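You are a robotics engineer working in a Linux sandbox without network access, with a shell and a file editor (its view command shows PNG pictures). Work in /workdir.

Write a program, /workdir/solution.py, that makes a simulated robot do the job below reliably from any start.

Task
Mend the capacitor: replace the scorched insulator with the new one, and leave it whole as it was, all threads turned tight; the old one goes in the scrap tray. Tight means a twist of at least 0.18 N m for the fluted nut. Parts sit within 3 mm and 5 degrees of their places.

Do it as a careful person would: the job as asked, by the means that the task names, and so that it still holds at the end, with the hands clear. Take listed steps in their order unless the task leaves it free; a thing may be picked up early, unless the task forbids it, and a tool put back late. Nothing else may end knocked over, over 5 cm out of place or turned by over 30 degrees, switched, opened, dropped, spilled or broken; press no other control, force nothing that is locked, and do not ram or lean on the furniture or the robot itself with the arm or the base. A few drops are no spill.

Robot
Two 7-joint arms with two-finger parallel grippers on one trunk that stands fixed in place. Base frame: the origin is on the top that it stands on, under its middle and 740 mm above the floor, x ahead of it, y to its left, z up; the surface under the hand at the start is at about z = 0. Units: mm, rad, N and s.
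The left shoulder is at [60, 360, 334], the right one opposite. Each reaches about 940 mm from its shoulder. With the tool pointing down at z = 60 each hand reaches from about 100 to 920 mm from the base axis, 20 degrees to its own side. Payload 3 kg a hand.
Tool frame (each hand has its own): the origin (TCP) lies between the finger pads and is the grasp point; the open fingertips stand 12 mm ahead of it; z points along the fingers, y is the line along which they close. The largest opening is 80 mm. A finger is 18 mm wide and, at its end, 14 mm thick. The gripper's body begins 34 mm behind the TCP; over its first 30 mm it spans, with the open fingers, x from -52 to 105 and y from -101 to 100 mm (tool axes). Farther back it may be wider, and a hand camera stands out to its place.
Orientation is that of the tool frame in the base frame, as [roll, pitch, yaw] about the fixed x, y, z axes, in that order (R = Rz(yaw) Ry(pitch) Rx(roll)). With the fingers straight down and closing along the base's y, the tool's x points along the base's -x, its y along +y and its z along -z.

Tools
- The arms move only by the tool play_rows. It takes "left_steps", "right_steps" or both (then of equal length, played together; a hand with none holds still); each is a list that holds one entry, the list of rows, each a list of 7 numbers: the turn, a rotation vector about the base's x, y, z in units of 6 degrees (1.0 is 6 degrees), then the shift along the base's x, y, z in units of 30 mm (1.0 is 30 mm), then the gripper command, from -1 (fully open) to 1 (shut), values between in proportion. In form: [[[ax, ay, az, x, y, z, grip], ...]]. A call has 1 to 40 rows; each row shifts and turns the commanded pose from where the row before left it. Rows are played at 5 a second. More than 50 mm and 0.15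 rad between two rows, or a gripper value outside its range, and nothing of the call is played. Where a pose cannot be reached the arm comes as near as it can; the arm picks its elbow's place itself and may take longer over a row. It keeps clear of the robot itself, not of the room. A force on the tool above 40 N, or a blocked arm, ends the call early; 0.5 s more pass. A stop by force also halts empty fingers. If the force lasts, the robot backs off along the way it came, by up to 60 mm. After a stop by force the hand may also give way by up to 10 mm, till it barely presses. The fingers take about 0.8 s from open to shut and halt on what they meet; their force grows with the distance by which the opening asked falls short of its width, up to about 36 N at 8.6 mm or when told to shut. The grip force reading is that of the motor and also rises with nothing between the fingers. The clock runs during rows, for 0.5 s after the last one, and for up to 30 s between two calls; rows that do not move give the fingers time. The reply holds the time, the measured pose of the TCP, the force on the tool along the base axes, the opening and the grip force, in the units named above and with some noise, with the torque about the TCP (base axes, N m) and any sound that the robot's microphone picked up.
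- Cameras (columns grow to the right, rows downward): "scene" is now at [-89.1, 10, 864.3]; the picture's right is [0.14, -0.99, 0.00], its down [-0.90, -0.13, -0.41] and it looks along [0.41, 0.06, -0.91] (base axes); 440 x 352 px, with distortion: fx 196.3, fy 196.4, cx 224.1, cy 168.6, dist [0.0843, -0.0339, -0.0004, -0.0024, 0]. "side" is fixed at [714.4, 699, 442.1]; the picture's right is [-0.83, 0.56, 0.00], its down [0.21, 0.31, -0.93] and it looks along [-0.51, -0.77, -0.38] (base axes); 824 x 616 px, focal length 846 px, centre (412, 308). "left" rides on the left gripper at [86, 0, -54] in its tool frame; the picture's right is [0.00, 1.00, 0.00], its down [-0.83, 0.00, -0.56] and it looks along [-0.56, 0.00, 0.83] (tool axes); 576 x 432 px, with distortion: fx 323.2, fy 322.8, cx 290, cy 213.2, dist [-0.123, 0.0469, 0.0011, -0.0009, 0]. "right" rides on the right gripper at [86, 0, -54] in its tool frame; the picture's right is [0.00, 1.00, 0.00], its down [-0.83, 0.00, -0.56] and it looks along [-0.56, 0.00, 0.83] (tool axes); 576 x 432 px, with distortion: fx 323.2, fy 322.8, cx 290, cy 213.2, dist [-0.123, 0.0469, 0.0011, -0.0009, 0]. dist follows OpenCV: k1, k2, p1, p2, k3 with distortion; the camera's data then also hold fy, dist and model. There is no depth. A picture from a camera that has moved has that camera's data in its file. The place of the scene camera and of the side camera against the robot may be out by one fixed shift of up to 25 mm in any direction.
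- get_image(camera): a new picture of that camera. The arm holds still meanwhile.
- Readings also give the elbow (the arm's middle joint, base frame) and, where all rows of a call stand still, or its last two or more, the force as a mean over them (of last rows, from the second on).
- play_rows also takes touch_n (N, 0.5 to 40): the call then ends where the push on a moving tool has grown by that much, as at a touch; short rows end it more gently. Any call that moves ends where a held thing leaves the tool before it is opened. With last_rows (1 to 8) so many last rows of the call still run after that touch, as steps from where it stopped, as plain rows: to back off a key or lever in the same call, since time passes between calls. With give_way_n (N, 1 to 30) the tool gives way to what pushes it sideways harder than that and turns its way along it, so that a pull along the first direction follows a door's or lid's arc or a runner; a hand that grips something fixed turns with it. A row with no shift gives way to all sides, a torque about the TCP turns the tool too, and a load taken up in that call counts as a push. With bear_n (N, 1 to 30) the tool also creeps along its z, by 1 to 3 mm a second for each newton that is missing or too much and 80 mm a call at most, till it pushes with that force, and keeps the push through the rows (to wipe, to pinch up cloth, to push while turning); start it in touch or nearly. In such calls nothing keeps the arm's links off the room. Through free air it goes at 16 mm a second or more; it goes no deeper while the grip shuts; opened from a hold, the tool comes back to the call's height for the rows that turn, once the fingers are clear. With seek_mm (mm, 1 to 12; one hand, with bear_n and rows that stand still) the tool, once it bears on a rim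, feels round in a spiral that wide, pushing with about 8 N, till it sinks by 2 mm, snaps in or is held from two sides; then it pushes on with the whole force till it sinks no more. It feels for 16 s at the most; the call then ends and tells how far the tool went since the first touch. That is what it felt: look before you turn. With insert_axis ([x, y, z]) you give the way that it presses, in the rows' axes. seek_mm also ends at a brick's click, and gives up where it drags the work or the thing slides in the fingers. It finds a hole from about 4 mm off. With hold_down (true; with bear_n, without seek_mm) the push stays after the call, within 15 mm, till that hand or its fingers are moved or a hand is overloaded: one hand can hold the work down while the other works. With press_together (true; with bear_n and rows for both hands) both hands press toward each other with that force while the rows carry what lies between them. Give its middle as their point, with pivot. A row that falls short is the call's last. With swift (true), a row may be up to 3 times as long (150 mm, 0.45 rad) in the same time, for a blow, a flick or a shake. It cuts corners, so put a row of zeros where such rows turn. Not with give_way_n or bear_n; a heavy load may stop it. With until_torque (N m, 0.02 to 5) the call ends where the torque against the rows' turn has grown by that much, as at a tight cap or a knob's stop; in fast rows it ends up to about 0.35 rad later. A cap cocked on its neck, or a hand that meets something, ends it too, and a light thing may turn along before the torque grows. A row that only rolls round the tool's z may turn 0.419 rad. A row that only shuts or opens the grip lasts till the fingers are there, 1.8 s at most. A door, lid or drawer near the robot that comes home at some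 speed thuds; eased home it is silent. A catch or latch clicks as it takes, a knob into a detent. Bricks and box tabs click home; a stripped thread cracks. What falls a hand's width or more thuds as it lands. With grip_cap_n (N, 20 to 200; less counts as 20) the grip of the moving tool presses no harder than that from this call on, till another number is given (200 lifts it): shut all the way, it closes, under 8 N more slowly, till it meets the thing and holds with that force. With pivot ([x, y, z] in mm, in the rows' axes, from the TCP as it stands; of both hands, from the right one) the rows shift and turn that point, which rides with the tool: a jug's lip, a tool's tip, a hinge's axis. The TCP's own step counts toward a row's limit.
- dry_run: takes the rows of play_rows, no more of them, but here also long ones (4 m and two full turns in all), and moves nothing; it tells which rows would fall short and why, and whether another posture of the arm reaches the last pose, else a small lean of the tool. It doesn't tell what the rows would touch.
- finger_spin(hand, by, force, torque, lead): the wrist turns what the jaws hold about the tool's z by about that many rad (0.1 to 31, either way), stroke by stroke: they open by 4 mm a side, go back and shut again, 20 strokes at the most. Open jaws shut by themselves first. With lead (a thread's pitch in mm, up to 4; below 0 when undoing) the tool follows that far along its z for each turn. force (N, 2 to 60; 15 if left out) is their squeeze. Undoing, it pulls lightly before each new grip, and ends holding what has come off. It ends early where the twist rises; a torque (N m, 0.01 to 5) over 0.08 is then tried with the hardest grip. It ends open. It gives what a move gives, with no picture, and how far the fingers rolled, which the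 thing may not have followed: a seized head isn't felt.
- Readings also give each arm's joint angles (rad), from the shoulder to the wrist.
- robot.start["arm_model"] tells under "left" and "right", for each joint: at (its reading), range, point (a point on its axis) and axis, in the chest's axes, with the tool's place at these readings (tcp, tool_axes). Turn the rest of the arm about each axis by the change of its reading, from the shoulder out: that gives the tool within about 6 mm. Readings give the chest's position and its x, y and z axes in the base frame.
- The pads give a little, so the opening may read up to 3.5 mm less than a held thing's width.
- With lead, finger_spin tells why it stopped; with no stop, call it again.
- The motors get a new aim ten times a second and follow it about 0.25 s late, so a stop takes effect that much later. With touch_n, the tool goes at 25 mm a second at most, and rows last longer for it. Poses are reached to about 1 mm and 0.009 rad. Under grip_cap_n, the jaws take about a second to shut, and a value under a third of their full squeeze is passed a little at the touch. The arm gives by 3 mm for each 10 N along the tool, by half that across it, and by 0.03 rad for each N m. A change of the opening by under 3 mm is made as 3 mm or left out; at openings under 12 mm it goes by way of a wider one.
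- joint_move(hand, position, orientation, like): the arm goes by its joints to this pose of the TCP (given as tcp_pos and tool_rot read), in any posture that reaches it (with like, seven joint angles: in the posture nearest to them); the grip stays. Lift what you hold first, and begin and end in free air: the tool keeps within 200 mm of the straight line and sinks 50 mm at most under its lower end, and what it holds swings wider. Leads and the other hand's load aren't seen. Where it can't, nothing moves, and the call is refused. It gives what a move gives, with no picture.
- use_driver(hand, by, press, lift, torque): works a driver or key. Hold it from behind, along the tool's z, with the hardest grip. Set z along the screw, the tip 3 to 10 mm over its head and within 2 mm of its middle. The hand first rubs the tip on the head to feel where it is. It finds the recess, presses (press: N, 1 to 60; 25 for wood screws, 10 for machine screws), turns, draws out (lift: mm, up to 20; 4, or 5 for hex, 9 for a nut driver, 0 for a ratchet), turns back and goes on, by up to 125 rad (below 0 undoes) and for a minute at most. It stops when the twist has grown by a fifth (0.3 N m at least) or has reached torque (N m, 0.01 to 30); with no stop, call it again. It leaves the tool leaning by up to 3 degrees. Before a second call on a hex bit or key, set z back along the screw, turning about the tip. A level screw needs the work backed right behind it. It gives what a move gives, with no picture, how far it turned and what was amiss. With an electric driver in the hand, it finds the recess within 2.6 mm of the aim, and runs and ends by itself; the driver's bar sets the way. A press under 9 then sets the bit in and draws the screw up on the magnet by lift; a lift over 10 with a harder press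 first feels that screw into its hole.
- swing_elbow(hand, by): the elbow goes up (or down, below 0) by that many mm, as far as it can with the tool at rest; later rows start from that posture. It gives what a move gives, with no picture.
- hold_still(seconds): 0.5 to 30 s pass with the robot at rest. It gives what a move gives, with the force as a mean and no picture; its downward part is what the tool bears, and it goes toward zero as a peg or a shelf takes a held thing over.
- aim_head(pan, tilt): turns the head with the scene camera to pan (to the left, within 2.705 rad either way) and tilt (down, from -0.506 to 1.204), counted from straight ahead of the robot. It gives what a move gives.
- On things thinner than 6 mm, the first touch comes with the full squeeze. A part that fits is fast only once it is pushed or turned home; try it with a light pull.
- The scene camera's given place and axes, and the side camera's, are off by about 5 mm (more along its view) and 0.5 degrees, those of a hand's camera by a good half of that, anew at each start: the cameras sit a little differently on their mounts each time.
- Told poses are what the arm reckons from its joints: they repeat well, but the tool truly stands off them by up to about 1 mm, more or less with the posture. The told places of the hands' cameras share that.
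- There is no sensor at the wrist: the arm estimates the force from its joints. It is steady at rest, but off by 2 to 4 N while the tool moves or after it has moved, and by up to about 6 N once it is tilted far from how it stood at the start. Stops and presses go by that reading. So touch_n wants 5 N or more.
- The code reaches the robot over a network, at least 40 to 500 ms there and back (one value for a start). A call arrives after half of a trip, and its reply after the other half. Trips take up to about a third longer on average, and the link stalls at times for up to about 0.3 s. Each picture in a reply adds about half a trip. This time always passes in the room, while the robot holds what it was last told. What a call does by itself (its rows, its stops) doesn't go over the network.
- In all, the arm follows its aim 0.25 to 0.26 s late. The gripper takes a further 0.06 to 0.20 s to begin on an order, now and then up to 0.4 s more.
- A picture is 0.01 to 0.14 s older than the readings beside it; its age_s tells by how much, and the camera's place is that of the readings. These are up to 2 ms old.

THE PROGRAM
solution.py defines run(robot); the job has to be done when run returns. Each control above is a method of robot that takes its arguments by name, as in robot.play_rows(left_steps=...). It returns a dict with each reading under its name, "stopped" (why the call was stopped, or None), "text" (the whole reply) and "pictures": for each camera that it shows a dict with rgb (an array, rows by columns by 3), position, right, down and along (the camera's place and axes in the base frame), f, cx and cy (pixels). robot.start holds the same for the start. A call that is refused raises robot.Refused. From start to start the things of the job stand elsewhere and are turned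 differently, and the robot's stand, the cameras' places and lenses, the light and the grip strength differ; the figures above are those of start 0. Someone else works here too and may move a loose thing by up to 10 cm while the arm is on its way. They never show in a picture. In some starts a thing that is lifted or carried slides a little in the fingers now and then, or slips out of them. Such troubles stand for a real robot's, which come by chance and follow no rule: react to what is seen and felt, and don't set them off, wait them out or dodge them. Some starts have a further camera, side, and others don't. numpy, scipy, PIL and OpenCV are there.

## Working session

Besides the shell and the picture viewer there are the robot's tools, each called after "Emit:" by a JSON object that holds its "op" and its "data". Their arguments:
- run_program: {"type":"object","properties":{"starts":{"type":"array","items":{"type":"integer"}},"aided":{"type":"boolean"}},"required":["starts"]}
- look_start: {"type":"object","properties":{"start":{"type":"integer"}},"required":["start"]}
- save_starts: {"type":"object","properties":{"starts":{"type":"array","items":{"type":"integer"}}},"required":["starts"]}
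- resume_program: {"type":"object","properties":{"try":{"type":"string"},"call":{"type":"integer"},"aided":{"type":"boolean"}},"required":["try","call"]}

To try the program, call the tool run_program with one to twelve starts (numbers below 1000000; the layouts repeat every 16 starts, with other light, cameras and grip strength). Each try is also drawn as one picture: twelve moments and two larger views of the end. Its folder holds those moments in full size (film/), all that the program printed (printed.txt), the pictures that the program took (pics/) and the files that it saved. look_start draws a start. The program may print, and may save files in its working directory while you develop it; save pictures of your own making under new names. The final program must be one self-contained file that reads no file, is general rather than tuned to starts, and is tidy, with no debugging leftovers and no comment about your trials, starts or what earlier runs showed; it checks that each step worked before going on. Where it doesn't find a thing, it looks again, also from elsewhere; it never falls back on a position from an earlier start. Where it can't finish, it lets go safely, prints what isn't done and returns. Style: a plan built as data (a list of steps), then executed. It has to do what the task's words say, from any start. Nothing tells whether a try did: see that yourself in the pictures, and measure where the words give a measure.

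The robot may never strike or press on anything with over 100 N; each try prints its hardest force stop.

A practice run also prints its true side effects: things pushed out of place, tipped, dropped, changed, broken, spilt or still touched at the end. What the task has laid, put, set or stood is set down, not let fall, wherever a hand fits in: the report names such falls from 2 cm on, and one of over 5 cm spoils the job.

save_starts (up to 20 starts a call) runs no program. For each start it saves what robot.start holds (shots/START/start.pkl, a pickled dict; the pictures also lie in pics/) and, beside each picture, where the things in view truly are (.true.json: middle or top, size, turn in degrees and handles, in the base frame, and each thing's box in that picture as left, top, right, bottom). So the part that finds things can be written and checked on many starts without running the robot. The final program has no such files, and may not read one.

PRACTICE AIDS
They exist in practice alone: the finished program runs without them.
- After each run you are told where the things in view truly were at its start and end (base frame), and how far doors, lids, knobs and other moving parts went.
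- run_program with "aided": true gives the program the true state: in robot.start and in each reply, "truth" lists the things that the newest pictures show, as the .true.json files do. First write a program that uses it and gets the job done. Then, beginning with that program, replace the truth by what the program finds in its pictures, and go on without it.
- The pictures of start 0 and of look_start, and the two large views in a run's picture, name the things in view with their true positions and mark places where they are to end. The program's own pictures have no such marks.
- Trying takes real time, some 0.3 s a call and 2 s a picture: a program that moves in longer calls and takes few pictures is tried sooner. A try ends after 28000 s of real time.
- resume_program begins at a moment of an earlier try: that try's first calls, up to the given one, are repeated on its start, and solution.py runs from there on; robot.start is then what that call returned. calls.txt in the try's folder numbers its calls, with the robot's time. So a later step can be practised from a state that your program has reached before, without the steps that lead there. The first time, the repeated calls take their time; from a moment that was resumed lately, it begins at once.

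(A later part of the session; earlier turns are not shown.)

```bash
cd /workdir; cat src/a_vision.py
```

```text
import copy
import math
import re
from dataclasses import dataclass, replace

import cv2
import numpy as np
from scipy.spatial.transform import Rotation

# ---------------------------------------------------------------- poses and frames
# Lengths are mm, angles rad. A pose is (x, y, z, yaw, pitch, roll), and its frame a 4 x 4 matrix.
# The "hand frame" is the tool frame turned so that z points up and the hand camera looks along +x.

UP, TURN = np.eye(6)[2:4]
LEVEL = np.array([1, 1, 1, 1, 0, 0])
FLIP = np.diag([-1.0, 1.0, -1.0, 1.0])


def pose_at(x=0.0, y=0.0, z=0.0, yaw=0.0, pitch=0.0, roll=0.0):
    """A pose, or an array of poses."""
    return np.stack(np.broadcast_arrays(x, y, z, yaw, pitch, roll), -1).astype(float)


def at_height(pose, z):
    return pose + (z - pose[2]) * UP


def frame(poses):
    x, y, z, *angles = np.moveaxis(poses, -1, 0)
    (cy, cp, cr), (sy, sp, sr), nil = np.cos(angles), np.sin(angles), 0 * x
    return np.moveaxis(np.array([[cy * cp, cy * sp * sr - sy * cr, cy * sp * cr + sy * sr, x],
                                 [sy * cp, sy * sp * sr + cy * cr, sy * sp * cr - cy * sr, y],
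                                 [-sp, cp * sr, cp * cr, z], [nil, nil, nil, nil + 1]]), (0, 1), (-2, -1))


def pose_from(m, near_yaw=0.0):
    """The pose of a frame, with the yaw wound as near to near_yaw as whole turns allow."""
    yaw = near_yaw + wrap(np.arctan2(m[..., 1, 0], m[..., 0, 0]) - near_yaw)
    return pose_at(*np.moveaxis(m[..., :3, 3], -1, 0), yaw,
                   -np.arcsin(m[..., 2, 0]), np.arctan2(m[..., 2, 1], m[..., 2, 2]))


def compose(poses, offsets):
    """What lies at the offsets in the frames of the poses."""
    return pose_from(frame(poses) @ frame(offsets), poses[..., 3] + offsets[..., 3])


def relative(pose, others):
    """The offsets at which the other poses lie in the frame of the pose."""
    return pose_from(inverse(frame(pose)) @ frame(others), others[..., 3] - pose[3])


def apply(m, points):
    return np.asarray(points, float) @ m[:3, :3].T + m[:3, 3]


def spread_out(poses, points):
    """For each of the poses, where points (xy or xyz) lie that are given in its frame."""
    m, n = frame(poses), points.shape[1]
    return points @ m[..., :n, :n].swapaxes(-1, -2) + m[..., None, :n, 3]


def inverse(m):
    return np.linalg.inv(m)


def distance(a, b):
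    """How far apart two points or poses are, as seen from above."""
    return np.linalg.norm(a[..., :2] - b[..., :2], axis=-1)


def mismatch(a, b):
    """How much two poses differ, with 0.01 rad counting as a millimetre."""
    return np.linalg.norm((a - b) * [1, 1, 1, 100, 100, 100], axis=-1)


def lattice(*axes):
    return np.stack(np.meshgrid(*axes, indexing="ij"), -1).reshape(-1, len(axes)).astype(float)


def ticks(low, high, step):
    return np.linspace(low, high, math.ceil((high - low) / step) + 1)


def heading(angle):
    return np.array([math.cos(angle), math.sin(angle)])


def wrap(angle, period=2 * math.pi):
    return (angle + period / 2) % period - period / 2


def hand_frame(reading, side):
    return frame(pose_at(*reading[side + "_tcp_pos"], *reading[side + "_tool_rot"][::-1])) @ FLIP


def camera_frame(picture):
    m = np.eye(4)
    m[:3] = np.column_stack([picture[key] for key in ("right", "down", "along", "position")])
    m[:3, :3] = Rotation.from_matrix(m[:3, :3]).as_matrix()
    return m


# ---------------------------------------------------------------- solids

def line(a, b, step=3.0):
    """Points along a straight edge, with its direction at each."""
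    a, b = np.array(a, float), np.array(b, float)
    length = np.linalg.norm(b - a)
    n = int(np.clip(length / step, 2, 60))
    return np.hstack([a + np.outer((np.arange(n) + 0.5) / n, b - a), np.tile((b - a) / length, (n, 1))])


def arc(x, y, z, radius, middle=0.0, half=math.pi):
    """Points along a level arc, with its direction at each."""
    n = max(3, int(half * max(radius, 8) / 1.2))
    a = middle + half * (2 * (np.arange(n) + 0.5) / n - 1)
    c, s = np.cos(a), np.sin(a)
    return np.column_stack([x + radius * c, y + radius * s, np.full(n, z), -s, c, np.zeros(n)])


def crossing(start, step, low, high):
    """The stretch of t over which start + t * step lies between low and high."""
    step = np.where(np.abs(step) < 1e-9, 1e-9, step)
    a, b = (low - start) / step, (high - start) / step
    return np.minimum(a, b), np.maximum(a, b)


@dataclass(frozen=True)
class Box:
    length: float
    width: float
    bottom: float
    top: float
    x: float = 0.0
    y: float = 0.0
    bevel: float = 0.0

    def edges(self, eye):
        corners = np.array([[1, -1], [1, 1], [-1, 1], [-1, -1]]) * [self.length / 2, self.width / 2] + [self.x, self.y]
        found = []
        for k, (a, b) in enumerate(zip(corners, np.roll(corners, -1, 0))):
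            out = heading(k * math.pi / 2)
            slant = (eye[:2] - a) @ out / max(eye[2] - self.top, 1.0)
            levels = [(self.bevel, self.top) if slant < -1 else (0.0, self.top - self.bevel)]
            if slant * (self.top - self.bottom) > 0.012 * np.linalg.norm(eye - [*(a + b) / 2, self.top]):
                levels.append((0.0, self.bottom + self.bevel))
            found += [line([*a - inset * out, z], [*b - inset * out, z]) for inset, z in levels]
        return np.vstack(found)

    def hides(self, points, eye):
        half = np.array([self.length, self.width]) / 2 + 1.0
        low, high = [*([self.x, self.y] - half), self.bottom], [*([self.x, self.y] + half), self.top]
        near, far = crossing(points, eye - points, np.array(low), np.array(high))
        return np.maximum(near.max(1), 1e-3) < np.minimum(far.min(1), 1.0)

    def heights(self, xy, margin):
        inside = (np.abs(xy - [self.x, self.y]) < np.array([self.length, self.width]) / 2 + margin).all(-1)
        return np.where(inside, self.top, -np.inf)


class Tub(Box):
    """A box with thin walls that is open at the top."""

    def heights(self, xy, margin):
        return np.where(np.isfinite(super().heights(xy, -3 - margin)), TRAY_FLOOR, super().heights(xy, margin))


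@dataclass(frozen=True)
class Peg:
    radius: float
    bottom: float
    top: float
    x: float = 0.0
    y: float = 0.0
    bevel: float = 0.0

    def edges(self, eye):
        away = np.array([self.x, self.y]) - eye[:2]
        middle, top = math.atan2(away[1], away[0]), self.top - self.bevel
        if np.linalg.norm(away) * (top - self.bottom) < 0.01 * eye[2] ** 2 or np.linalg.norm(away) < 1.5 * self.radius:
            return arc(self.x, self.y, top, self.radius)
        half = math.acos(self.radius / np.linalg.norm(away))
        found = [arc(self.x, self.y, top, self.radius, middle, math.pi - half),
                 arc(self.x, self.y, self.bottom, self.radius, middle + math.pi, half)]
        for side in (-half, half):
            foot = np.array([self.x, self.y]) - self.radius * heading(middle + side)
            found.append(line([*foot, self.bottom], [*foot, top], 1.2))
        return np.vstack(found)

    def hides(self, points, eye):
        step = eye - points
        near, far = crossing(points[:, 2], step[:, 2], self.bottom, self.top)
        near, far = np.maximum(near, 1e-3), np.minimum(far, 1.0)
        offset = points[:, :2] - [self.x, self.y]
        t = np.clip(-(offset * step[:, :2]).sum(1) / ((step[:, :2] ** 2).sum(1) + 1e-9), near, far)
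        return (near < far) & (np.linalg.norm(offset + t[:, None] * step[:, :2], axis=1) < self.radius + 1.0)

    def heights(self, xy, margin):
        return np.where(np.linalg.norm(xy - [self.x, self.y], axis=-1) < self.radius + margin, self.top, -np.inf)


@dataclass(frozen=True)
class Ring:
    """The rim of a hole, or a round mark."""
    radius: float
    top: float
    x: float = 0.0
    y: float = 0.0

    def edges(self, eye):
        return arc(self.x, self.y, self.top, self.radius)

    def hides(self, points, eye):
        return np.zeros(len(points), bool)


@dataclass(frozen=True)
class Easel:
    """A sheet that leans back from y = foot, on a stand that reaches as far behind the origin."""
    length: float
    foot: float
    slope: float
    top: float

    def edges(self, eye):
        x, back = self.length / 2, self.foot + (self.top - 4) / self.slope
        corners = [(-x, self.foot, 4), (x, self.foot, 4), (x, back, self.top), (-x, back, self.top)]
        return np.vstack([line(a, b) for a, b in zip(corners, corners[1:] + corners[:1])])

    def hides(self, points, eye):
        start, end = (self.slope * (p[..., 1] - self.foot) - p[..., 2] for p in (points, eye))
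        met = points + (start / (start - end + 1e-9))[:, None] * (eye - points)
        return (start * end < 0) & (np.abs(met[:, 0]) < self.length / 2 + 5) & (met[:, 2] < self.top)

    def heights(self, xy, margin):
        inside = (np.abs(xy) < np.array([self.length / 2, -self.foot]) + margin).all(-1)
        return np.where(inside, np.clip(self.slope * (xy[..., 1] + margin - self.foot), 10, self.top), -np.inf)


def bodies(solids):
    return [solid for solid in solids if not isinstance(solid, Ring)]


def fingers(opening):
    """The two fingers in the hand frame."""
    pads = [Box(20, 17, -13, 14, 0, side * (opening / 2 + 8)) for side in (-1, 1)]
    return pads + [Box(24, 45, 10, 50, 0, side * (opening / 2 + 27)) for side in (-1, 1)]


# ---------------------------------------------------------------- pictures

class View:
    """One picture of a hand camera, with the pose of the hand and what stands in its way."""

    def __init__(self, picture, hand, mount, screens):
        self.hand, self.mount, self.screens = hand, mount, screens
        self.from_base = inverse(hand @ mount)
        self.focal = np.array([picture["f"], picture.get("fy", picture["f"])])
        self.centre = np.array([picture["cx"], picture["cy"]])
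        self.dist = np.resize(np.append(picture.get("dist", []), np.zeros(5)), 5)
        self.image = cv2.GaussianBlur(picture["rgb"].astype(np.float32), (0, 0), 0.7)
        self.log = np.log(cv2.GaussianBlur(self.image, (0, 0), 1.0) + 10)
        self.size = np.array(self.image.shape[1::-1])

    def screened_by(self, screens):
        """The same view with more screens: pairs of a frame (in the hand frame) and solids."""
        view = copy.copy(self)
        view.screens = self.screens + screens
        return view

    def project(self, points):
        """Pixels of points that are given in the camera's frame, and which of them are in the picture."""
        x, y = (points[..., k] / np.maximum(points[..., 2], 1.0) for k in (0, 1))
        k1, k2, p1, p2, k3 = self.dist
        r2 = np.minimum(x * x + y * y, 2.5)
        gain = 1 + r2 * (k1 + r2 * (k2 + r2 * k3))
        pixels = np.stack([x * gain + 2 * p1 * x * y + p2 * (r2 + 2 * x * x),
                           y * gain + 2 * p2 * x * y + p1 * (r2 + 2 * y * y)], -1) * self.focal + self.centre
        return pixels, (points[..., 2] > 1) & (r2 < 2.5) & ((pixels > 3) & (pixels < self.size - 4)).all(-1)

    def screened(self, points):
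        """Which points (camera frame) the screens hide."""
        hidden = np.zeros(len(points), bool)
        for pose, solids in self.screens:
            m = inverse(pose) @ self.mount
            local = apply(m, points)
            for solid in solids:
                hidden |= solid.hides(local, m[:3, 3])
        return hidden

    def colours(self, points):
        """The log colours at those of the points (camera frame) that are to be seen."""
        pixels, seen = self.project(points)
        column, row = np.rint(pixels[seen & ~self.screened(points)]).astype(int).T
        return self.log[row, column]

    def outline(self, solids, to_camera):
        """The visible edge points of the solids: places, pixels and normals in the picture."""
        eye = inverse(to_camera)[:3, 3]
        found = []
        for solid in solids:
            edges = solid.edges(eye)
            for other in solids:
                if other is not solid:
                    edges = edges[~other.hides(edges[:, :3], eye)]
            found.append(edges)
        edges = np.vstack(found)
        points = apply(to_camera, edges[:, :3])
        pixels, inside = self.project(points)
        along = self.project(apply(to_camera, edges[:, :3] + 0.5 * edges[:, 3:]))[0] - pixels
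        along /= np.linalg.norm(along, axis=1, keepdims=True) + 1e-9
        keep = inside & ~self.screened(points)
        return edges[keep, :3], pixels[keep], (along[:, ::-1] * [1, -1])[keep]

    def steepness(self, pixels, normals, offsets):
        """How fast the colour changes across each edge point, at the given offsets along its normal."""
        if not len(pixels):
            return np.zeros((0, len(offsets)))
        change = 0
        for sideways in (-1.5, 0, 1.5):
            at = (pixels + sideways * normals[:, ::-1] * [1, -1])[:, None] + offsets[:, None] * normals[:, None]
            ahead, behind = (cv2.remap(self.image, (at + d * normals[:, None]).astype(np.float32), None,
                                       cv2.INTER_CUBIC, borderMode=cv2.BORDER_REPLICATE) for d in (0.5, -0.5))
            change = change + (ahead - behind) / 3
        return np.linalg.norm(change, axis=2)

    def nearest_edges(self, pixels, normals, span):
        """For each point the offset of the likeliest edge within span pixels, and a weight for it."""
        offsets = np.arange(-span - 0.5, span + 0.75, 0.5)
        steep = self.steepness(pixels, normals, offsets)
        left, mid, right = steep[:, :-2], steep[:, 1:-1], steep[:, 2:]
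        clear = np.clip((mid - 1.5) / 6, 0, 1) * ((mid >= left) & (mid > right))
        best = (clear * np.minimum(mid, 25) ** 0.7 * np.exp(-(offsets[1:-1] / span) ** 2)).argmax(1)
        left, mid, right, clear = (a[np.arange(len(best)), best] for a in (left, mid, right, clear))
        return offsets[1 + best] + 0.25 * (right - left) / np.maximum(2 * mid - left - right, 1e-6) * (clear > 0), clear


def fit(views, solids, to_camera, start, spread, spans=(6, 3, 2, 2)):
    """Fit the edges of the solids to the pictures.

    to_camera(x, view) is their frame for the parameters x, which begin at start and are known to about spread;
    the first two are level shifts. Returns the support, from 0 to 1, and the parameters. The support is the share
    of the visible edges that the pictures bear out, with lengthwise and crosswise edges counting alike.
    """
    steps = np.diag(spread)[np.flatnonzero(spread)]
    moved = np.zeros(len(steps))
    for span in spans:
        x, matches, weights, slack = start + moved @ steps, [], [], []
        for view in views:
            m = to_camera(x, view)
            points, pixels, normals = view.outline(solids, m)
            offsets, clear = view.nearest_edges(pixels, normals, span)
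            matches.append((view, points, pixels + offsets[:, None] * normals, normals))
            weights.append(clear)
            slack.append(np.clip(0.6 * view.focal[0] / apply(m, points)[:, 2], 1.0, 1.8))
        weights = np.concatenate(weights)
        if len(weights) < 12:
            return 0.0, x

        def misses(values):
            return np.concatenate([((view.project(apply(to_camera(values, view), points))[0] - seen) * normals).sum(1)
                                   for view, points, seen, normals in matches])

        miss = misses(x)
        slopes = np.column_stack([(misses(x + 0.01 * step) - miss) * 100 for step in steps])
        change = np.zeros(len(steps))
        for scale in (span / 2, span / 3, span / 4, span / 4):
            weighted = slopes.T * weights / (1 + ((miss + slopes @ change) / scale) ** 2)
            change = -np.linalg.solve(weighted @ slopes + np.eye(len(steps)), weighted @ miss + moved)
        moved += change
    x = start + moved @ steps
    shifts = slopes[:, :2] / (np.linalg.norm(slopes[:, :2], axis=1, keepdims=True) + 1e-9)
    borne = shifts[(np.abs(misses(x)) < np.concatenate(slack)) & (weights > 0.2)]
    return math.sqrt(max(np.linalg.det(borne.T @ borne), 0) / np.linalg.det(shifts.T @ shifts + np.eye(2))), x


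def best_fits(views, solids, to_camera, starts, spread):
    """The fits from the most promising of the starts, the best first."""
    if len(starts) > 5:
        starts = sorted(starts, key=lambda start: -fit(views, solids, to_camera, start, spread, (6,))[0])[:5]
    return sorted((fit(views, solids, to_camera, start, spread) for start in starts), key=lambda found: -found[0])


def on_table(pose, view):
    return view.from_base @ frame(pose)


def in_hand(pose, view):
    return inverse(view.mount) @ frame(pose)


def level_map(view, values, xs, ys, z):
    """A picture's values laid onto the level z; NaN where that place isn't seen."""
    grid = np.stack([*np.meshgrid(xs, ys, indexing="ij"), np.full((len(xs), len(ys)), z)], -1)
    points = apply(view.from_base, grid.reshape(-1, 3))
    pixels, seen = view.project(points)
    seen[seen] = ~view.screened(points[seen])
    laid = cv2.remap(values, pixels.reshape(len(xs), len(ys), 2).astype(np.float32), None, cv2.INTER_LINEAR)
    laid[~seen.reshape(len(xs), len(ys))] = np.nan
    return laid


def search(views, kind, centre, reach, yaws, grain, count):
    """The count best poses around centre for an outline that stands out in the kind's tint."""
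    cell = grain / 2
    steps = int(reach / grain)
    border = int((np.hypot(*kind.border[:, :2].T).max() + grain) / cell) + 2
    xs, ys = centre[:2, None] + cell * np.arange(-2 * steps - border, 2 * steps + border + 1)
    places = np.stack(np.meshgrid(xs[border:-border:2], ys[border:-border:2], indexing="ij"), -1)
    maps = {z: np.array([level_map(view, view.log @ np.float32(kind.tint), xs, ys, centre[2] + z) for view in views])
            for z in np.unique(kind.border[:, 4:])}
    to_eyes = np.float32([inverse(view.from_base)[:2, 3] - places for view in views])

    def at(z, offset):
        i, j = border + np.round(offset / cell).astype(int)
        return maps[z][:, i:i + 4 * steps + 1:2, j:j + 4 * steps + 1:2]

    scores = []
    for yaw in yaws:
        turn = frame(yaw * TURN)[:2, :2]
        total = seen = 0
        for x, y, nx, ny, facing_z, averted_z in kind.border:
            point, out = turn @ [x, y], turn @ [nx, ny]
            contrast = at(averted_z, point - grain * out) - at(averted_z, point + grain * out)
            if facing_z != averted_z:
                contrast = np.where(to_eyes @ np.float32(out) > point @ out,
                                    at(facing_z, point - grain * out) - at(facing_z, point + grain * out), contrast)
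            total = total + np.nansum(np.clip(contrast, -1, 1), 0)
            seen = seen + np.isfinite(contrast).sum(0)
        scores.append(total / (seen + 0.3 * len(kind.border)))
    scores = np.array(scores)
    best_yaw, scores = scores.argmax(0), scores.max(0)
    found = []
    while len(found) < count and scores.max() > 0.2:
        index = np.unravel_index(scores.argmax(), scores.shape)
        found.append(pose_at(*places[index], centre[2], yaws[best_yaw[index]]))
        scores[distance(places, places[index]) < 4 * grain] = 0
    return found


def bare_table(views, xs, ys, sure_places):
    """Where the pictures show bare table: smooth, of the table's hue, and joined to the sure places."""
    bare = np.zeros((len(xs), len(ys)), bool)
    sure = tuple(np.abs(axis[:, None] - sure_places[:, k]).argmin(0) for k, axis in enumerate((xs, ys)))
    for view in views:
        grey = view.log.mean(2)
        rough = np.hypot(cv2.Sobel(grey, cv2.CV_32F, 1, 0), cv2.Sobel(grey, cv2.CV_32F, 0, 1)) / 8
        layers = np.dstack([cv2.dilate(rough, np.ones((3, 3))), cv2.blur(view.log - grey[..., None], (5, 5))])
        laid = level_map(view, layers, xs, ys, 0.0)
        if np.isfinite(laid[sure][:, 0]).sum() < 10:
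            continue
        hue = np.nanmedian(laid[sure], 0)[1:]
        smooth = (laid[..., 0] < 0.03) & (np.linalg.norm(laid[..., 1:] - hue, axis=2) < 0.08)
        smooth = cv2.morphologyEx(smooth.astype(np.uint8), cv2.MORPH_OPEN, np.ones((3, 3)))
        labels = cv2.connectedComponents(smooth, connectivity=4)[1]
        votes = np.bincount(labels[sure], minlength=labels.max() + 1)
        bare |= (labels > 0) & (votes[labels] >= 3)
    return bare


# ---------------------------------------------------------------- the things of the job
# Each has its origin under its middle and x along its length.

@dataclass(frozen=True)
class Grip:
    width: float        # between the shut jaws
    height: float       # of the TCP over the thing's underside
    opening: float      # of the jaws on the way there
    play: float = 0.0   # how far from the middle the jaws may take it; 0 if they take it by a round part
    spare: float = 0.0  # how much deeper they go where it overhangs what it lies on


@dataclass(frozen=True, eq=False)
class Kind:
    length: float
    width: float
    height: float
    solids: tuple
    border: np.ndarray       # outline points: x, y, outward normal, height if that side is seen, height if not
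    tint: tuple              # weights of log red, green, blue under which that outline stands out by about 1
    hue: tuple               # log of red and of blue over green, just inside that outline
    grip: Grip = None
    sure: float = 0.55       # the support from which a fit is believed
    grain: float = 6.0       # step of the search for it
    period: float = math.pi  # the turn after which it looks the same; 0 if round


def oblong_border(length, width, bottom, top):
    sides = [(length * t, s * width / 2, 0, s, bottom, top) for t in np.linspace(-0.44, 0.44, 8) for s in (-1, 1)]
    ends = [(s * length / 2, width * t, s, 0, bottom, top) for t in np.linspace(-0.3, 0.3, 5) for s in (-1, 1)]
    return np.array(sides + ends, float)


def round_border(radius, bottom, top):
    return np.array([(*radius * heading(a), *heading(a), bottom, top) for a in np.arange(16) * math.pi / 8])


def easel_border(easel):
    foot = [(x, easel.foot, 0, -1, 4, 4) for x in np.linspace(-0.45, 0.45, 12) * easel.length]
    sides = [(s * easel.length / 2, easel.foot + z / easel.slope, s, 0, z + 4, z + 4)
             for z in (20, 50, 80, 120, 160, 200) for s in (-1, 1)]
    return np.array(foot + sides, float)


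def holes(radius, top):
    return tuple(Ring(radius, top, x) for x in STUDS)


STUDS = (-50.0, 50.0)
STUD_TOP = 92.0
THREAD_LENGTH = 7.0
PITCH = 1.25
REST_HEIGHT = 22.0
TRAY_FLOOR = 4.0
BASE_TOP = 14.0
EASEL = Easel(420, -96, 1.73, 264)

CHASSIS = Kind(220, 110, STUD_TOP,
               (Box(220, 110, 0, BASE_TOP, bevel=2), Box(140, 40, 42, 48, bevel=0.5),
                *(Ring(3.3, 16.5, x, y) for x in (-95, 95) for y in (-40, 40)),
                *(Peg(4, 48, STUD_TOP, x, bevel=1.2) for x in STUDS)),
               oblong_border(220, 110, 2, 12), (-2.5, 0, 2.5), (-0.36, 0.28), Grip(14, 85, 30))
NEW_INSULATOR = Kind(176, 54, 5, (Box(176, 54, 0, 5), *holes(5, 5)), oblong_border(176, 54, 5, 5),
                     (1, 1, 1), (-0.04, 0.01), Grip(54, 11.7, 78, 60, spare=5))
OLD_INSULATOR = replace(NEW_INSULATOR, tint=(1, 2.5, -2), hue=(0.06, -0.19))
TERMINAL_PLATE = Kind(140, 40, 38, (Box(140, 40, 0, 6, bevel=0.5), Peg(7, 6, 38, bevel=1), *holes(5, 6)),
                      round_border(7, 8, 37), (1, 1, -2), (0.2, -0.75), Grip(40, 12.9, 50, 40), grain=4)
BRIDGE = Kind(132, 28, 10, (Box(132, 28, 0, 10, bevel=0.3), Ring(8, 10), *holes(5, 10)),
              oblong_border(132, 28, 0, 10), (2.5, -1, -2), (0.24, -0.12), Grip(28, 13.8, 40, 45))
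NUT = Kind(26, 26, 14, (Peg(12.15, 3, 14, bevel=0.3), Ring(4.2, 14)), round_border(12.2, 3, 14),
           (-0.7, -0.7, -0.7), (-0.05, 0.04), Grip(24.5, 14, 38), grain=4, period=0)
TRAY = Kind(240, 110, 35, (Tub(240, 110, 0, 35, bevel=1),), oblong_border(240, 110, 0, 35),
            (1.4, -0.7, -0.7), (1.0, 0.1), sure=0.38)
LEAFLET = Kind(420, 193, 265, (EASEL,), easel_border(EASEL), (1.6, 1, 0.4), (-0.02, -0.03),
               grain=9, period=2 * math.pi)


def has_hue(views, kind, pose):
    """Whether enough is to be seen of a thing at this pose, and of its kind's hue, however washed out by glare."""
    rim = np.column_stack([kind.border[:, :2] - 4 * kind.border[:, 2:4], kind.border[:, 5]])
    colours = [view.colours(apply(on_table(pose, view), rim)) for view in views]
    if max(map(len, colours)) < 0.4 * len(rim):
        return False
    red, green, blue = np.median(np.vstack(colours), 0)
    shades = np.outer(np.linspace(0.4, 1.3, 10), kind.hue)
    return np.linalg.norm([red - green, blue - green] - shades, axis=1).min() < 0.11


def leeway(kind, doubt):
    """How far a fit may move a thing of this kind from where it begins."""
    if not kind.period:
        return pose_at(kind.grain, kind.grain, 0.05 * doubt ** 2)
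    return pose_at(kind.grain, kind.grain, doubt, 1.6 * kind.grain / kind.length)


def likely_poses(views, kind, middle, reach, count):
    """Level poses at the height of middle and within reach of it at which the views suggest such a thing."""
    is_round = np.ptp(np.hypot(*kind.border[:, :2].T)) < 1
    notch = 1.6 * kind.grain / kind.length
    turns = np.arange(-kind.period / 2, kind.period / 2, notch) if kind.period else np.zeros(1)
    coarse, fine = (np.zeros(1), np.zeros(1)) if is_round else (turns, notch * np.linspace(-1, 1, 7))
    return [pose + turn * TURN
            for rough in search(views, kind, middle, reach, middle[3] + coarse, kind.grain, count)
            for pose in search(views, kind, rough, 1.7 * kind.grain, rough[3] + fine, kind.grain / 2.5, 1)
            for turn in (turns[::2] if is_round else [0])]
```

```bash
cd /workdir; cat src/b_arm.py
```

```text
# ---------------------------------------------------------------- the arms
# A place is a pose of the hand frame. Its yaw is not wrapped, as it stands for how far the wrist is wound.

class Setback(Exception):
    """Something went wrong that another go at the step may mend."""


@dataclass(eq=False)
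class Thing:
    name: str
    kind: Kind
    seat: tuple = None         # x and z of its place on the chassis
    mounted: bool = False
    lift: float = 0.0          # how far above its seat a mounted nut stands
    pose: np.ndarray = None    # where it was last seen or left
    lost: bool = False         # whether it fell from there and has not been seen since
    fell: bool = False         # whether it lies as it fell
    berth: np.ndarray = None   # the pose on the table that is kept free for it


PARKING_AZIMUTH, PARKING_RADIUS, PARKING_HEIGHT = 1.9, 520.0, 400.0   # of the left hand, about its own base
FLANGE = np.array([[0.0, 0.0, 207.0]])
# Balls that hold the hand (x, y, z, radius), and points under the forearm, from the flange with x away from the base.
BALLS = np.array([(0, 79, 85, 40), (0, -79, 85, 40), (-82, 0, 85, 40), (0, 0, 109, 72), (0, 0, 210, 61)], float)
FOREARM = np.array([(x, y, z) for x, z in ((50, -60), (0, -60), (-50, -57), (-100, -57), (-150, -57), (-220, -17),
                                           (-300, -7)) for y in (-55, 0, 55)], float)


def pillars_about(left_base):
    """Upright rods with round ends (x, y, bottom, top, radius) that hold the parked left arm and the mast."""
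    shoulder = left_base + 80 * heading(PARKING_AZIMUTH - math.pi / 2)
    return np.array([(*left_base, 0, 146, 89), (*left_base, 0, 700, 68), (*shoulder, 330, 408, 59),
                     (0, 0, 0, 6, 76), (-60, 0, 0, 900, 45)])


def paced(path, pace, turn_pace):
    """The path cut into equal rows of at most pace mm and turn_pace rad."""
    path = np.array(path)
    shifts, turns = np.linalg.norm(np.diff(path, axis=0).reshape(-1, 2, 3), axis=2).T
    done = np.concatenate([[0], np.cumsum(np.maximum(shifts / pace, turns / turn_pace) + 1e-6)])
    return [*np.column_stack([np.interp(ticks(0, done[-1], 1)[1:], done, column) for column in path.T])]


def hand_underside(opening):
    """Points on the underside of the empty hand."""
    fingers_at = [lattice((-9, 0, 9), (-opening / 2 - out, opening / 2 + out), [z])
                  for out, z in ((0, -12), (14, -12), (20, 16), (26, 24))]
    return np.vstack([lattice(ticks(-28, 28, 19), ticks(-101, 101, 17), [35]),
                      lattice(ticks(-105, 45, 19), (-28, 0, 28), [35]), *fingers_at])


def tip_depth(lean):
    """How far the fingertips reach below the TCP when the hand leans by so much."""
    return 12 * np.cos(lean) + 9 * np.abs(np.sin(lean))


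class Arm:
    def __init__(self, robot, side):
        start, model = robot.start, robot.start["arm_model"][side]
        self.robot, self.side, self.reading = robot, side, start
        self.shoulder = np.add(start["chest position"], model["point"][0])
        self.sense = model["axis"][0][2]
        self.wrist_range = model["range"][6]
        self.pillars = []
        self.mount = inverse(hand_frame(start, side)) @ camera_frame(start["pictures"][side])
        self.doubt = 8.0     # how far off the camera's mount may be
        self.opening = self.width
        self.load = None     # the thing in the fingers
        self.hold = None     # its pose in the hand frame
        self.take_bearings()

    # what the arm knows of itself

    @property
    def width(self):
        return self.reading[self.side + "_width"]

    @property
    def place(self):
        hand = hand_frame(self.reading, self.side)
        wrist = self.reading[self.side + "_joint angles"][6]
        return pose_from(hand, self.azimuth(hand[:3, 3]) - self.sense * wrist)

    def take_bearings(self):
        """Go on from the measured pose. The aim that the robot holds is the goal plus a small trim."""
        self.aim, self.goal, self.trim = self.place, self.place, np.zeros(6)

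    def azimuth(self, points):
        return np.arctan2(points[..., 1] - self.shoulder[1], points[..., 0] - self.shoulder[0])

    def flanges(self, places):
        """For each place the level pose at the flange whose x points away from the arm's base."""
        points = spread_out(places, FLANGE)[..., 0, :]
        return pose_at(*np.moveaxis(points, -1, 0), self.azimuth(points))

    def clearance(self, places, rise=0.0):
        """By how many mm the places, and all up to rise above them, are in range and clear of the robot itself."""
        if rise:
            return np.min([self.clearance(places + z * UP) for z in ticks(0, rise, 50)], 0)
        flanges, balls = self.flanges(places), spread_out(places, BALLS[:, :3])
        axis, outward = frame(places)[..., :3, 2], frame(flanges)[..., :3, 0]
        outward = outward - axis * (axis * outward).sum(-1, keepdims=True)
        wrist = flanges[..., :3] - 88 * outward / np.linalg.norm(outward, axis=-1, keepdims=True)
        stretch = np.linalg.norm(wrist - self.shoulder, axis=-1)
        winding = self.sense * (flanges[..., 3] - places[..., 3])
        gaps = [stretch - 209, 700 - stretch, 1000 * (winding - self.wrist_range[0] - 0.25),
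                1000 * (self.wrist_range[1] - 0.25 - winding)]
        for pillar in self.pillars:
            beyond = balls[..., 2] - np.clip(balls[..., 2], *pillar[2:4])
            gaps.append((np.hypot(distance(balls, pillar), beyond) - BALLS[:, 3] - pillar[4]).min(-1))
        return np.min(gaps, 0)

    def underside(self):
        """Points on the underside of the hand and of its load."""
        if not self.load:
            return hand_underside(max(self.opening, self.width))
        kind = self.load.kind
        bottom = lattice(*(ticks(-size / 2, size / 2, 15) for size in (kind.length, kind.width)), [0])
        return np.vstack([hand_underside(kind.grip.width), spread_out(self.hold, bottom)])

    def places_for(self, poses):
        """The places of the hand that put its load at these poses."""
        return compose(poses, relative(self.hold, np.zeros(6)))

    def load_pose(self):
        return compose(self.place, self.hold)

    def curve(self, start, end, bow=0.0, turn_from=0.0, turn_till=1.0):
        """A path that sweeps about the arm's own base, bowed outward by a share of its length."""
        polar = [[distance(place, self.shoulder), self.azimuth(place), place[2]] for place in (start, end)]
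        t, (radius, azimuth, z) = np.linspace(0, 1, 60), np.linspace(*polar, 60).T
        radius = radius + bow * distance(start, end) * np.sin(math.pi * t)
        angles = [np.interp(t, [turn_from, turn_till], ends) for ends in zip(start[3:], end[3:])]
        return pose_at(*self.shoulder[:2, None] + radius * heading(azimuth), z, *angles)

    def in_the_open(self, place):
        """The place, moved so far from the rest of the robot that the hand can turn there as it likes."""
        xy = place[:2]
        for *centre, radius in [(*self.shoulder[:2], 190), *self.pillars[:, [0, 1, 4]]] * 3:
            xy = centre + (xy - centre) * max(1, (radius + 130) / np.linalg.norm(xy - centre))
        return np.array([*xy, *place[2:]])

    def ways_to(self, goal):
        """Some paths to the goal, the plainest first; the last goes by way of the open."""
        ways = [self.curve(self.goal, goal, bow, *timing) for bow in (0, -0.15, 0.15, -0.35)
                for timing in ((0, 1), (0, 0.5), (0.5, 1))]
        out, back = self.in_the_open(self.goal), self.in_the_open(goal)
        detour = [self.in_the_open(place) for place in self.curve(out, back)[1:-1:2]]
        return np.array([*ways, [*np.linspace(self.goal, out, 15), *detour, *np.linspace(back, goal, 16)]])

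    # moving

    def rows(self, aims):
        rows, grip = [], float(np.clip(1 - self.opening / 40, -1, 1))
        frames = frame(np.array([self.aim, *aims]))
        for old, new in zip(frames, frames[1:]):
            turn = Rotation.from_matrix(new[:3, :3] @ old[:3, :3].T).as_rotvec(degrees=True)
            rows.append([*map(float, turn / 6), *map(float, (new - old)[:3, 3] / 30), grip])
        return {self.side + "_steps": [rows]}

    def rows_in_reach(self, places):
        """How many of the places, taken in turn, the robot expects to reach."""
        short = re.search(r"fall short: row (\d+)", self.robot.dry_run(**self.rows(places))["text"])
        return int(short.group(1)) - 1 if short else len(places)

    def play(self, places, **options):
        """Play a row for each place. Returns whether a touch ended the rows."""
        for first in range(0, len(places), 40):
            goals = np.array(places[first:first + 40])
            self.reading = self.robot.play_rows(**self.rows(goals + self.trim), **options)
            self.aim, self.goal = goals[-1] + self.trim, goals[-1]
            stopped, text = self.reading["stopped"], self.reading["text"]
            touched = bool(stopped) and "as much as was asked" in text
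            short = "out of reach" in text and mismatch(self.place, self.goal) > 4
            if touched:
                self.aim[2] = self.goal[2] = self.place[2]
                self.trim[2] = 0.0
            elif stopped or "out of reach" in text:
                self.take_bearings()
            self.check_load()
            if touched:
                return True
            if stopped or short:
                raise Setback(f"the {self.side} arm was stopped: {stopped or 'out of reach'}")
        return False

    def check_load(self):
        if self.load and (abs(self.width - self.load.kind.grip.width) > 5 or "left the tool" in self.reading["text"]):
            thing = self.forget_load()
            thing.lost = thing.fell = True
            self.set_jaws(max(thing.kind.grip.width, self.width) + 12)
            raise Setback(f"the {thing.name} slipped out of the fingers")

    def follow(self, *path, pace=28.0):
        """Follow a path through free air, and come to rest. Where the arm falls short, it backs off a little."""
        rows, self.trim = paced([self.goal, *path], pace, 0.14), np.zeros(6)
        try:
            self.play(rows + [path[-1]] * 2)
        except Setback:
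            if "out of reach" in self.reading["text"]:
                reached = mismatch(np.array(rows), self.goal).argmin()
                self.play(paced([self.goal, *rows[max(reached - 2, 0):reached + 1][::-1]], pace, 0.14))
            raise
        if mismatch(self.place, self.goal) > 6:
            self.take_bearings()
            raise Setback(f"the {self.side} arm fell short of its goal")

    def settle(self, place, within=0.5):
        """Go to a place nearby, and trim away what the arm misses it by."""
        if np.abs(place - self.goal).max() > 0.001:
            self.play(paced([self.goal, place], 5.0, 0.05))
        for _ in range(2):
            miss = (place - self.place) * [0.8, 0.8, 0.8, 0.5, 0, 0]
            if np.linalg.norm(miss * [1, 1, 0.7, 50, 0, 0]) < within:
                break
            self.trim = np.clip(self.trim + miss, -pose_at(3, 3, 3, 0.01), pose_at(3, 3, 3, 0.01))
            self.play([place])

    def feel(self, z, pace=5.0, force=8.0):
        """Go straight up or down to z. Returns whether the hand met something on the way."""
        return self.play(paced([self.goal, at_height(self.goal, z)], pace, 1), touch_n=force)

    def touch_down(self, z, early=7.0):
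        """Go down till the hand bears on something, which is expected at z. Returns how far above z it stopped."""
        if self.goal[2] > z + early + 2:
            self.feel(z + early)
        for _ in range(4):
            before = self.place[2]
            if not self.feel(z - 9, pace=1.5, force=7) or self.place[2] < z + 1.2 or self.place[2] > before - 0.7:
                break
        return self.place[2] - z

    def seek(self):
        """Bear on a rim and feel round till the load sinks in."""
        self.reading = self.robot.play_rows(**self.rows([self.aim] * 3), bear_n=8, seek_mm=5)
        self.take_bearings()
        self.check_load()

    def roll(self, yaw, rise=0.0):
        """Roll about the fingers' axis to the yaw, rising a little as a thread would have it."""
        start = self.goal * LEVEL
        self.play([start, *paced([start, start + rise * UP + (yaw - start[3]) * TURN], 5.0, 0.4)])

    def spin(self, angle, torque):
        """Let the wrist screw a nut on by the angle. Returns how far it rolled, if the twist rose to the torque."""
        axis = self.goal[:2]
        self.reading = self.robot.finger_spin(hand=self.side, by=float(angle), force=30, torque=torque, lead=PITCH)
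        self.take_bearings()
        self.opening, self.goal[:2] = self.width, axis
        rolled = re.search(r"fingers rolled: (-?[\d.]+)", self.reading["text"])
        return abs(float(rolled.group(1))) if rolled and "rose to the torque" in self.reading["text"] else None

    def set_jaws(self, opening):
        self.opening = min(opening, 80.0)
        self.reading = self.robot.play_rows(**self.rows([self.aim]))
        if self.reading["stopped"]:
            self.take_bearings()

    def straighten(self):
        """Bring the elbow back into the plane of shoulder and hand, if it has wandered off. Needs free air."""
        joints = self.reading[self.side + "_joint angles"]
        if abs(joints[2]) < 0.45:
            return
        azimuth = self.flanges(self.goal)[3]
        like = [self.sense * azimuth, joints[1], 0, joints[3], 0, joints[5], self.sense * (azimuth - self.goal[3])]
        try:
            self.reading = self.robot.joint_move(
                hand=self.side, position=self.goal[:3].tolist(), like=[float(angle) for angle in like],
                orientation=pose_from(frame(self.goal) @ FLIP)[:2:-1].tolist())
        except self.robot.Refused:
            return
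        self.aim, self.trim = self.goal.copy(), np.zeros(6)
        if self.reading["stopped"]:
            self.take_bearings()
        self.check_load()

    # holding and seeing

    def shut_on(self, thing):
        for _ in range(2):
            self.set_jaws(0.0)
            if abs(self.width - thing.kind.grip.width) < 3:
                return
        self.set_jaws(max(thing.kind.grip.opening, self.width + 8))
        raise Setback(f"the jaws did not shut on the {thing.name}")

    def take_up(self, thing):
        """Note that the shut jaws now bear the thing; they have drawn it into their middle and square to them."""
        place, pose = self.place, thing.pose
        if not thing.kind.period:
            pose = compose(pose, (place[3] - pose[3]) * TURN)
        self.load, self.hold = thing, relative(place, pose) * [1, 0, 1, 1, 1, 0]
        self.hold[3] = wrap(math.pi * round(self.hold[3] / math.pi) if thing.kind.grip.play else self.hold[3])
        thing.mounted = thing.fell = False

    def forget_load(self):
        thing, thing.pose = self.load, self.load_pose() * LEVEL
        self.load = None
        return thing

    def let_go(self, gap=14.0):
        self.set_jaws(self.forget_load().kind.grip.width + gap)

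    def look(self):
        picture = self.robot.get_image(camera=self.side)["pictures"][self.side]
        return View(picture, hand_frame(self.reading, self.side), self.mount, [(np.eye(4), fingers(self.width))])
```

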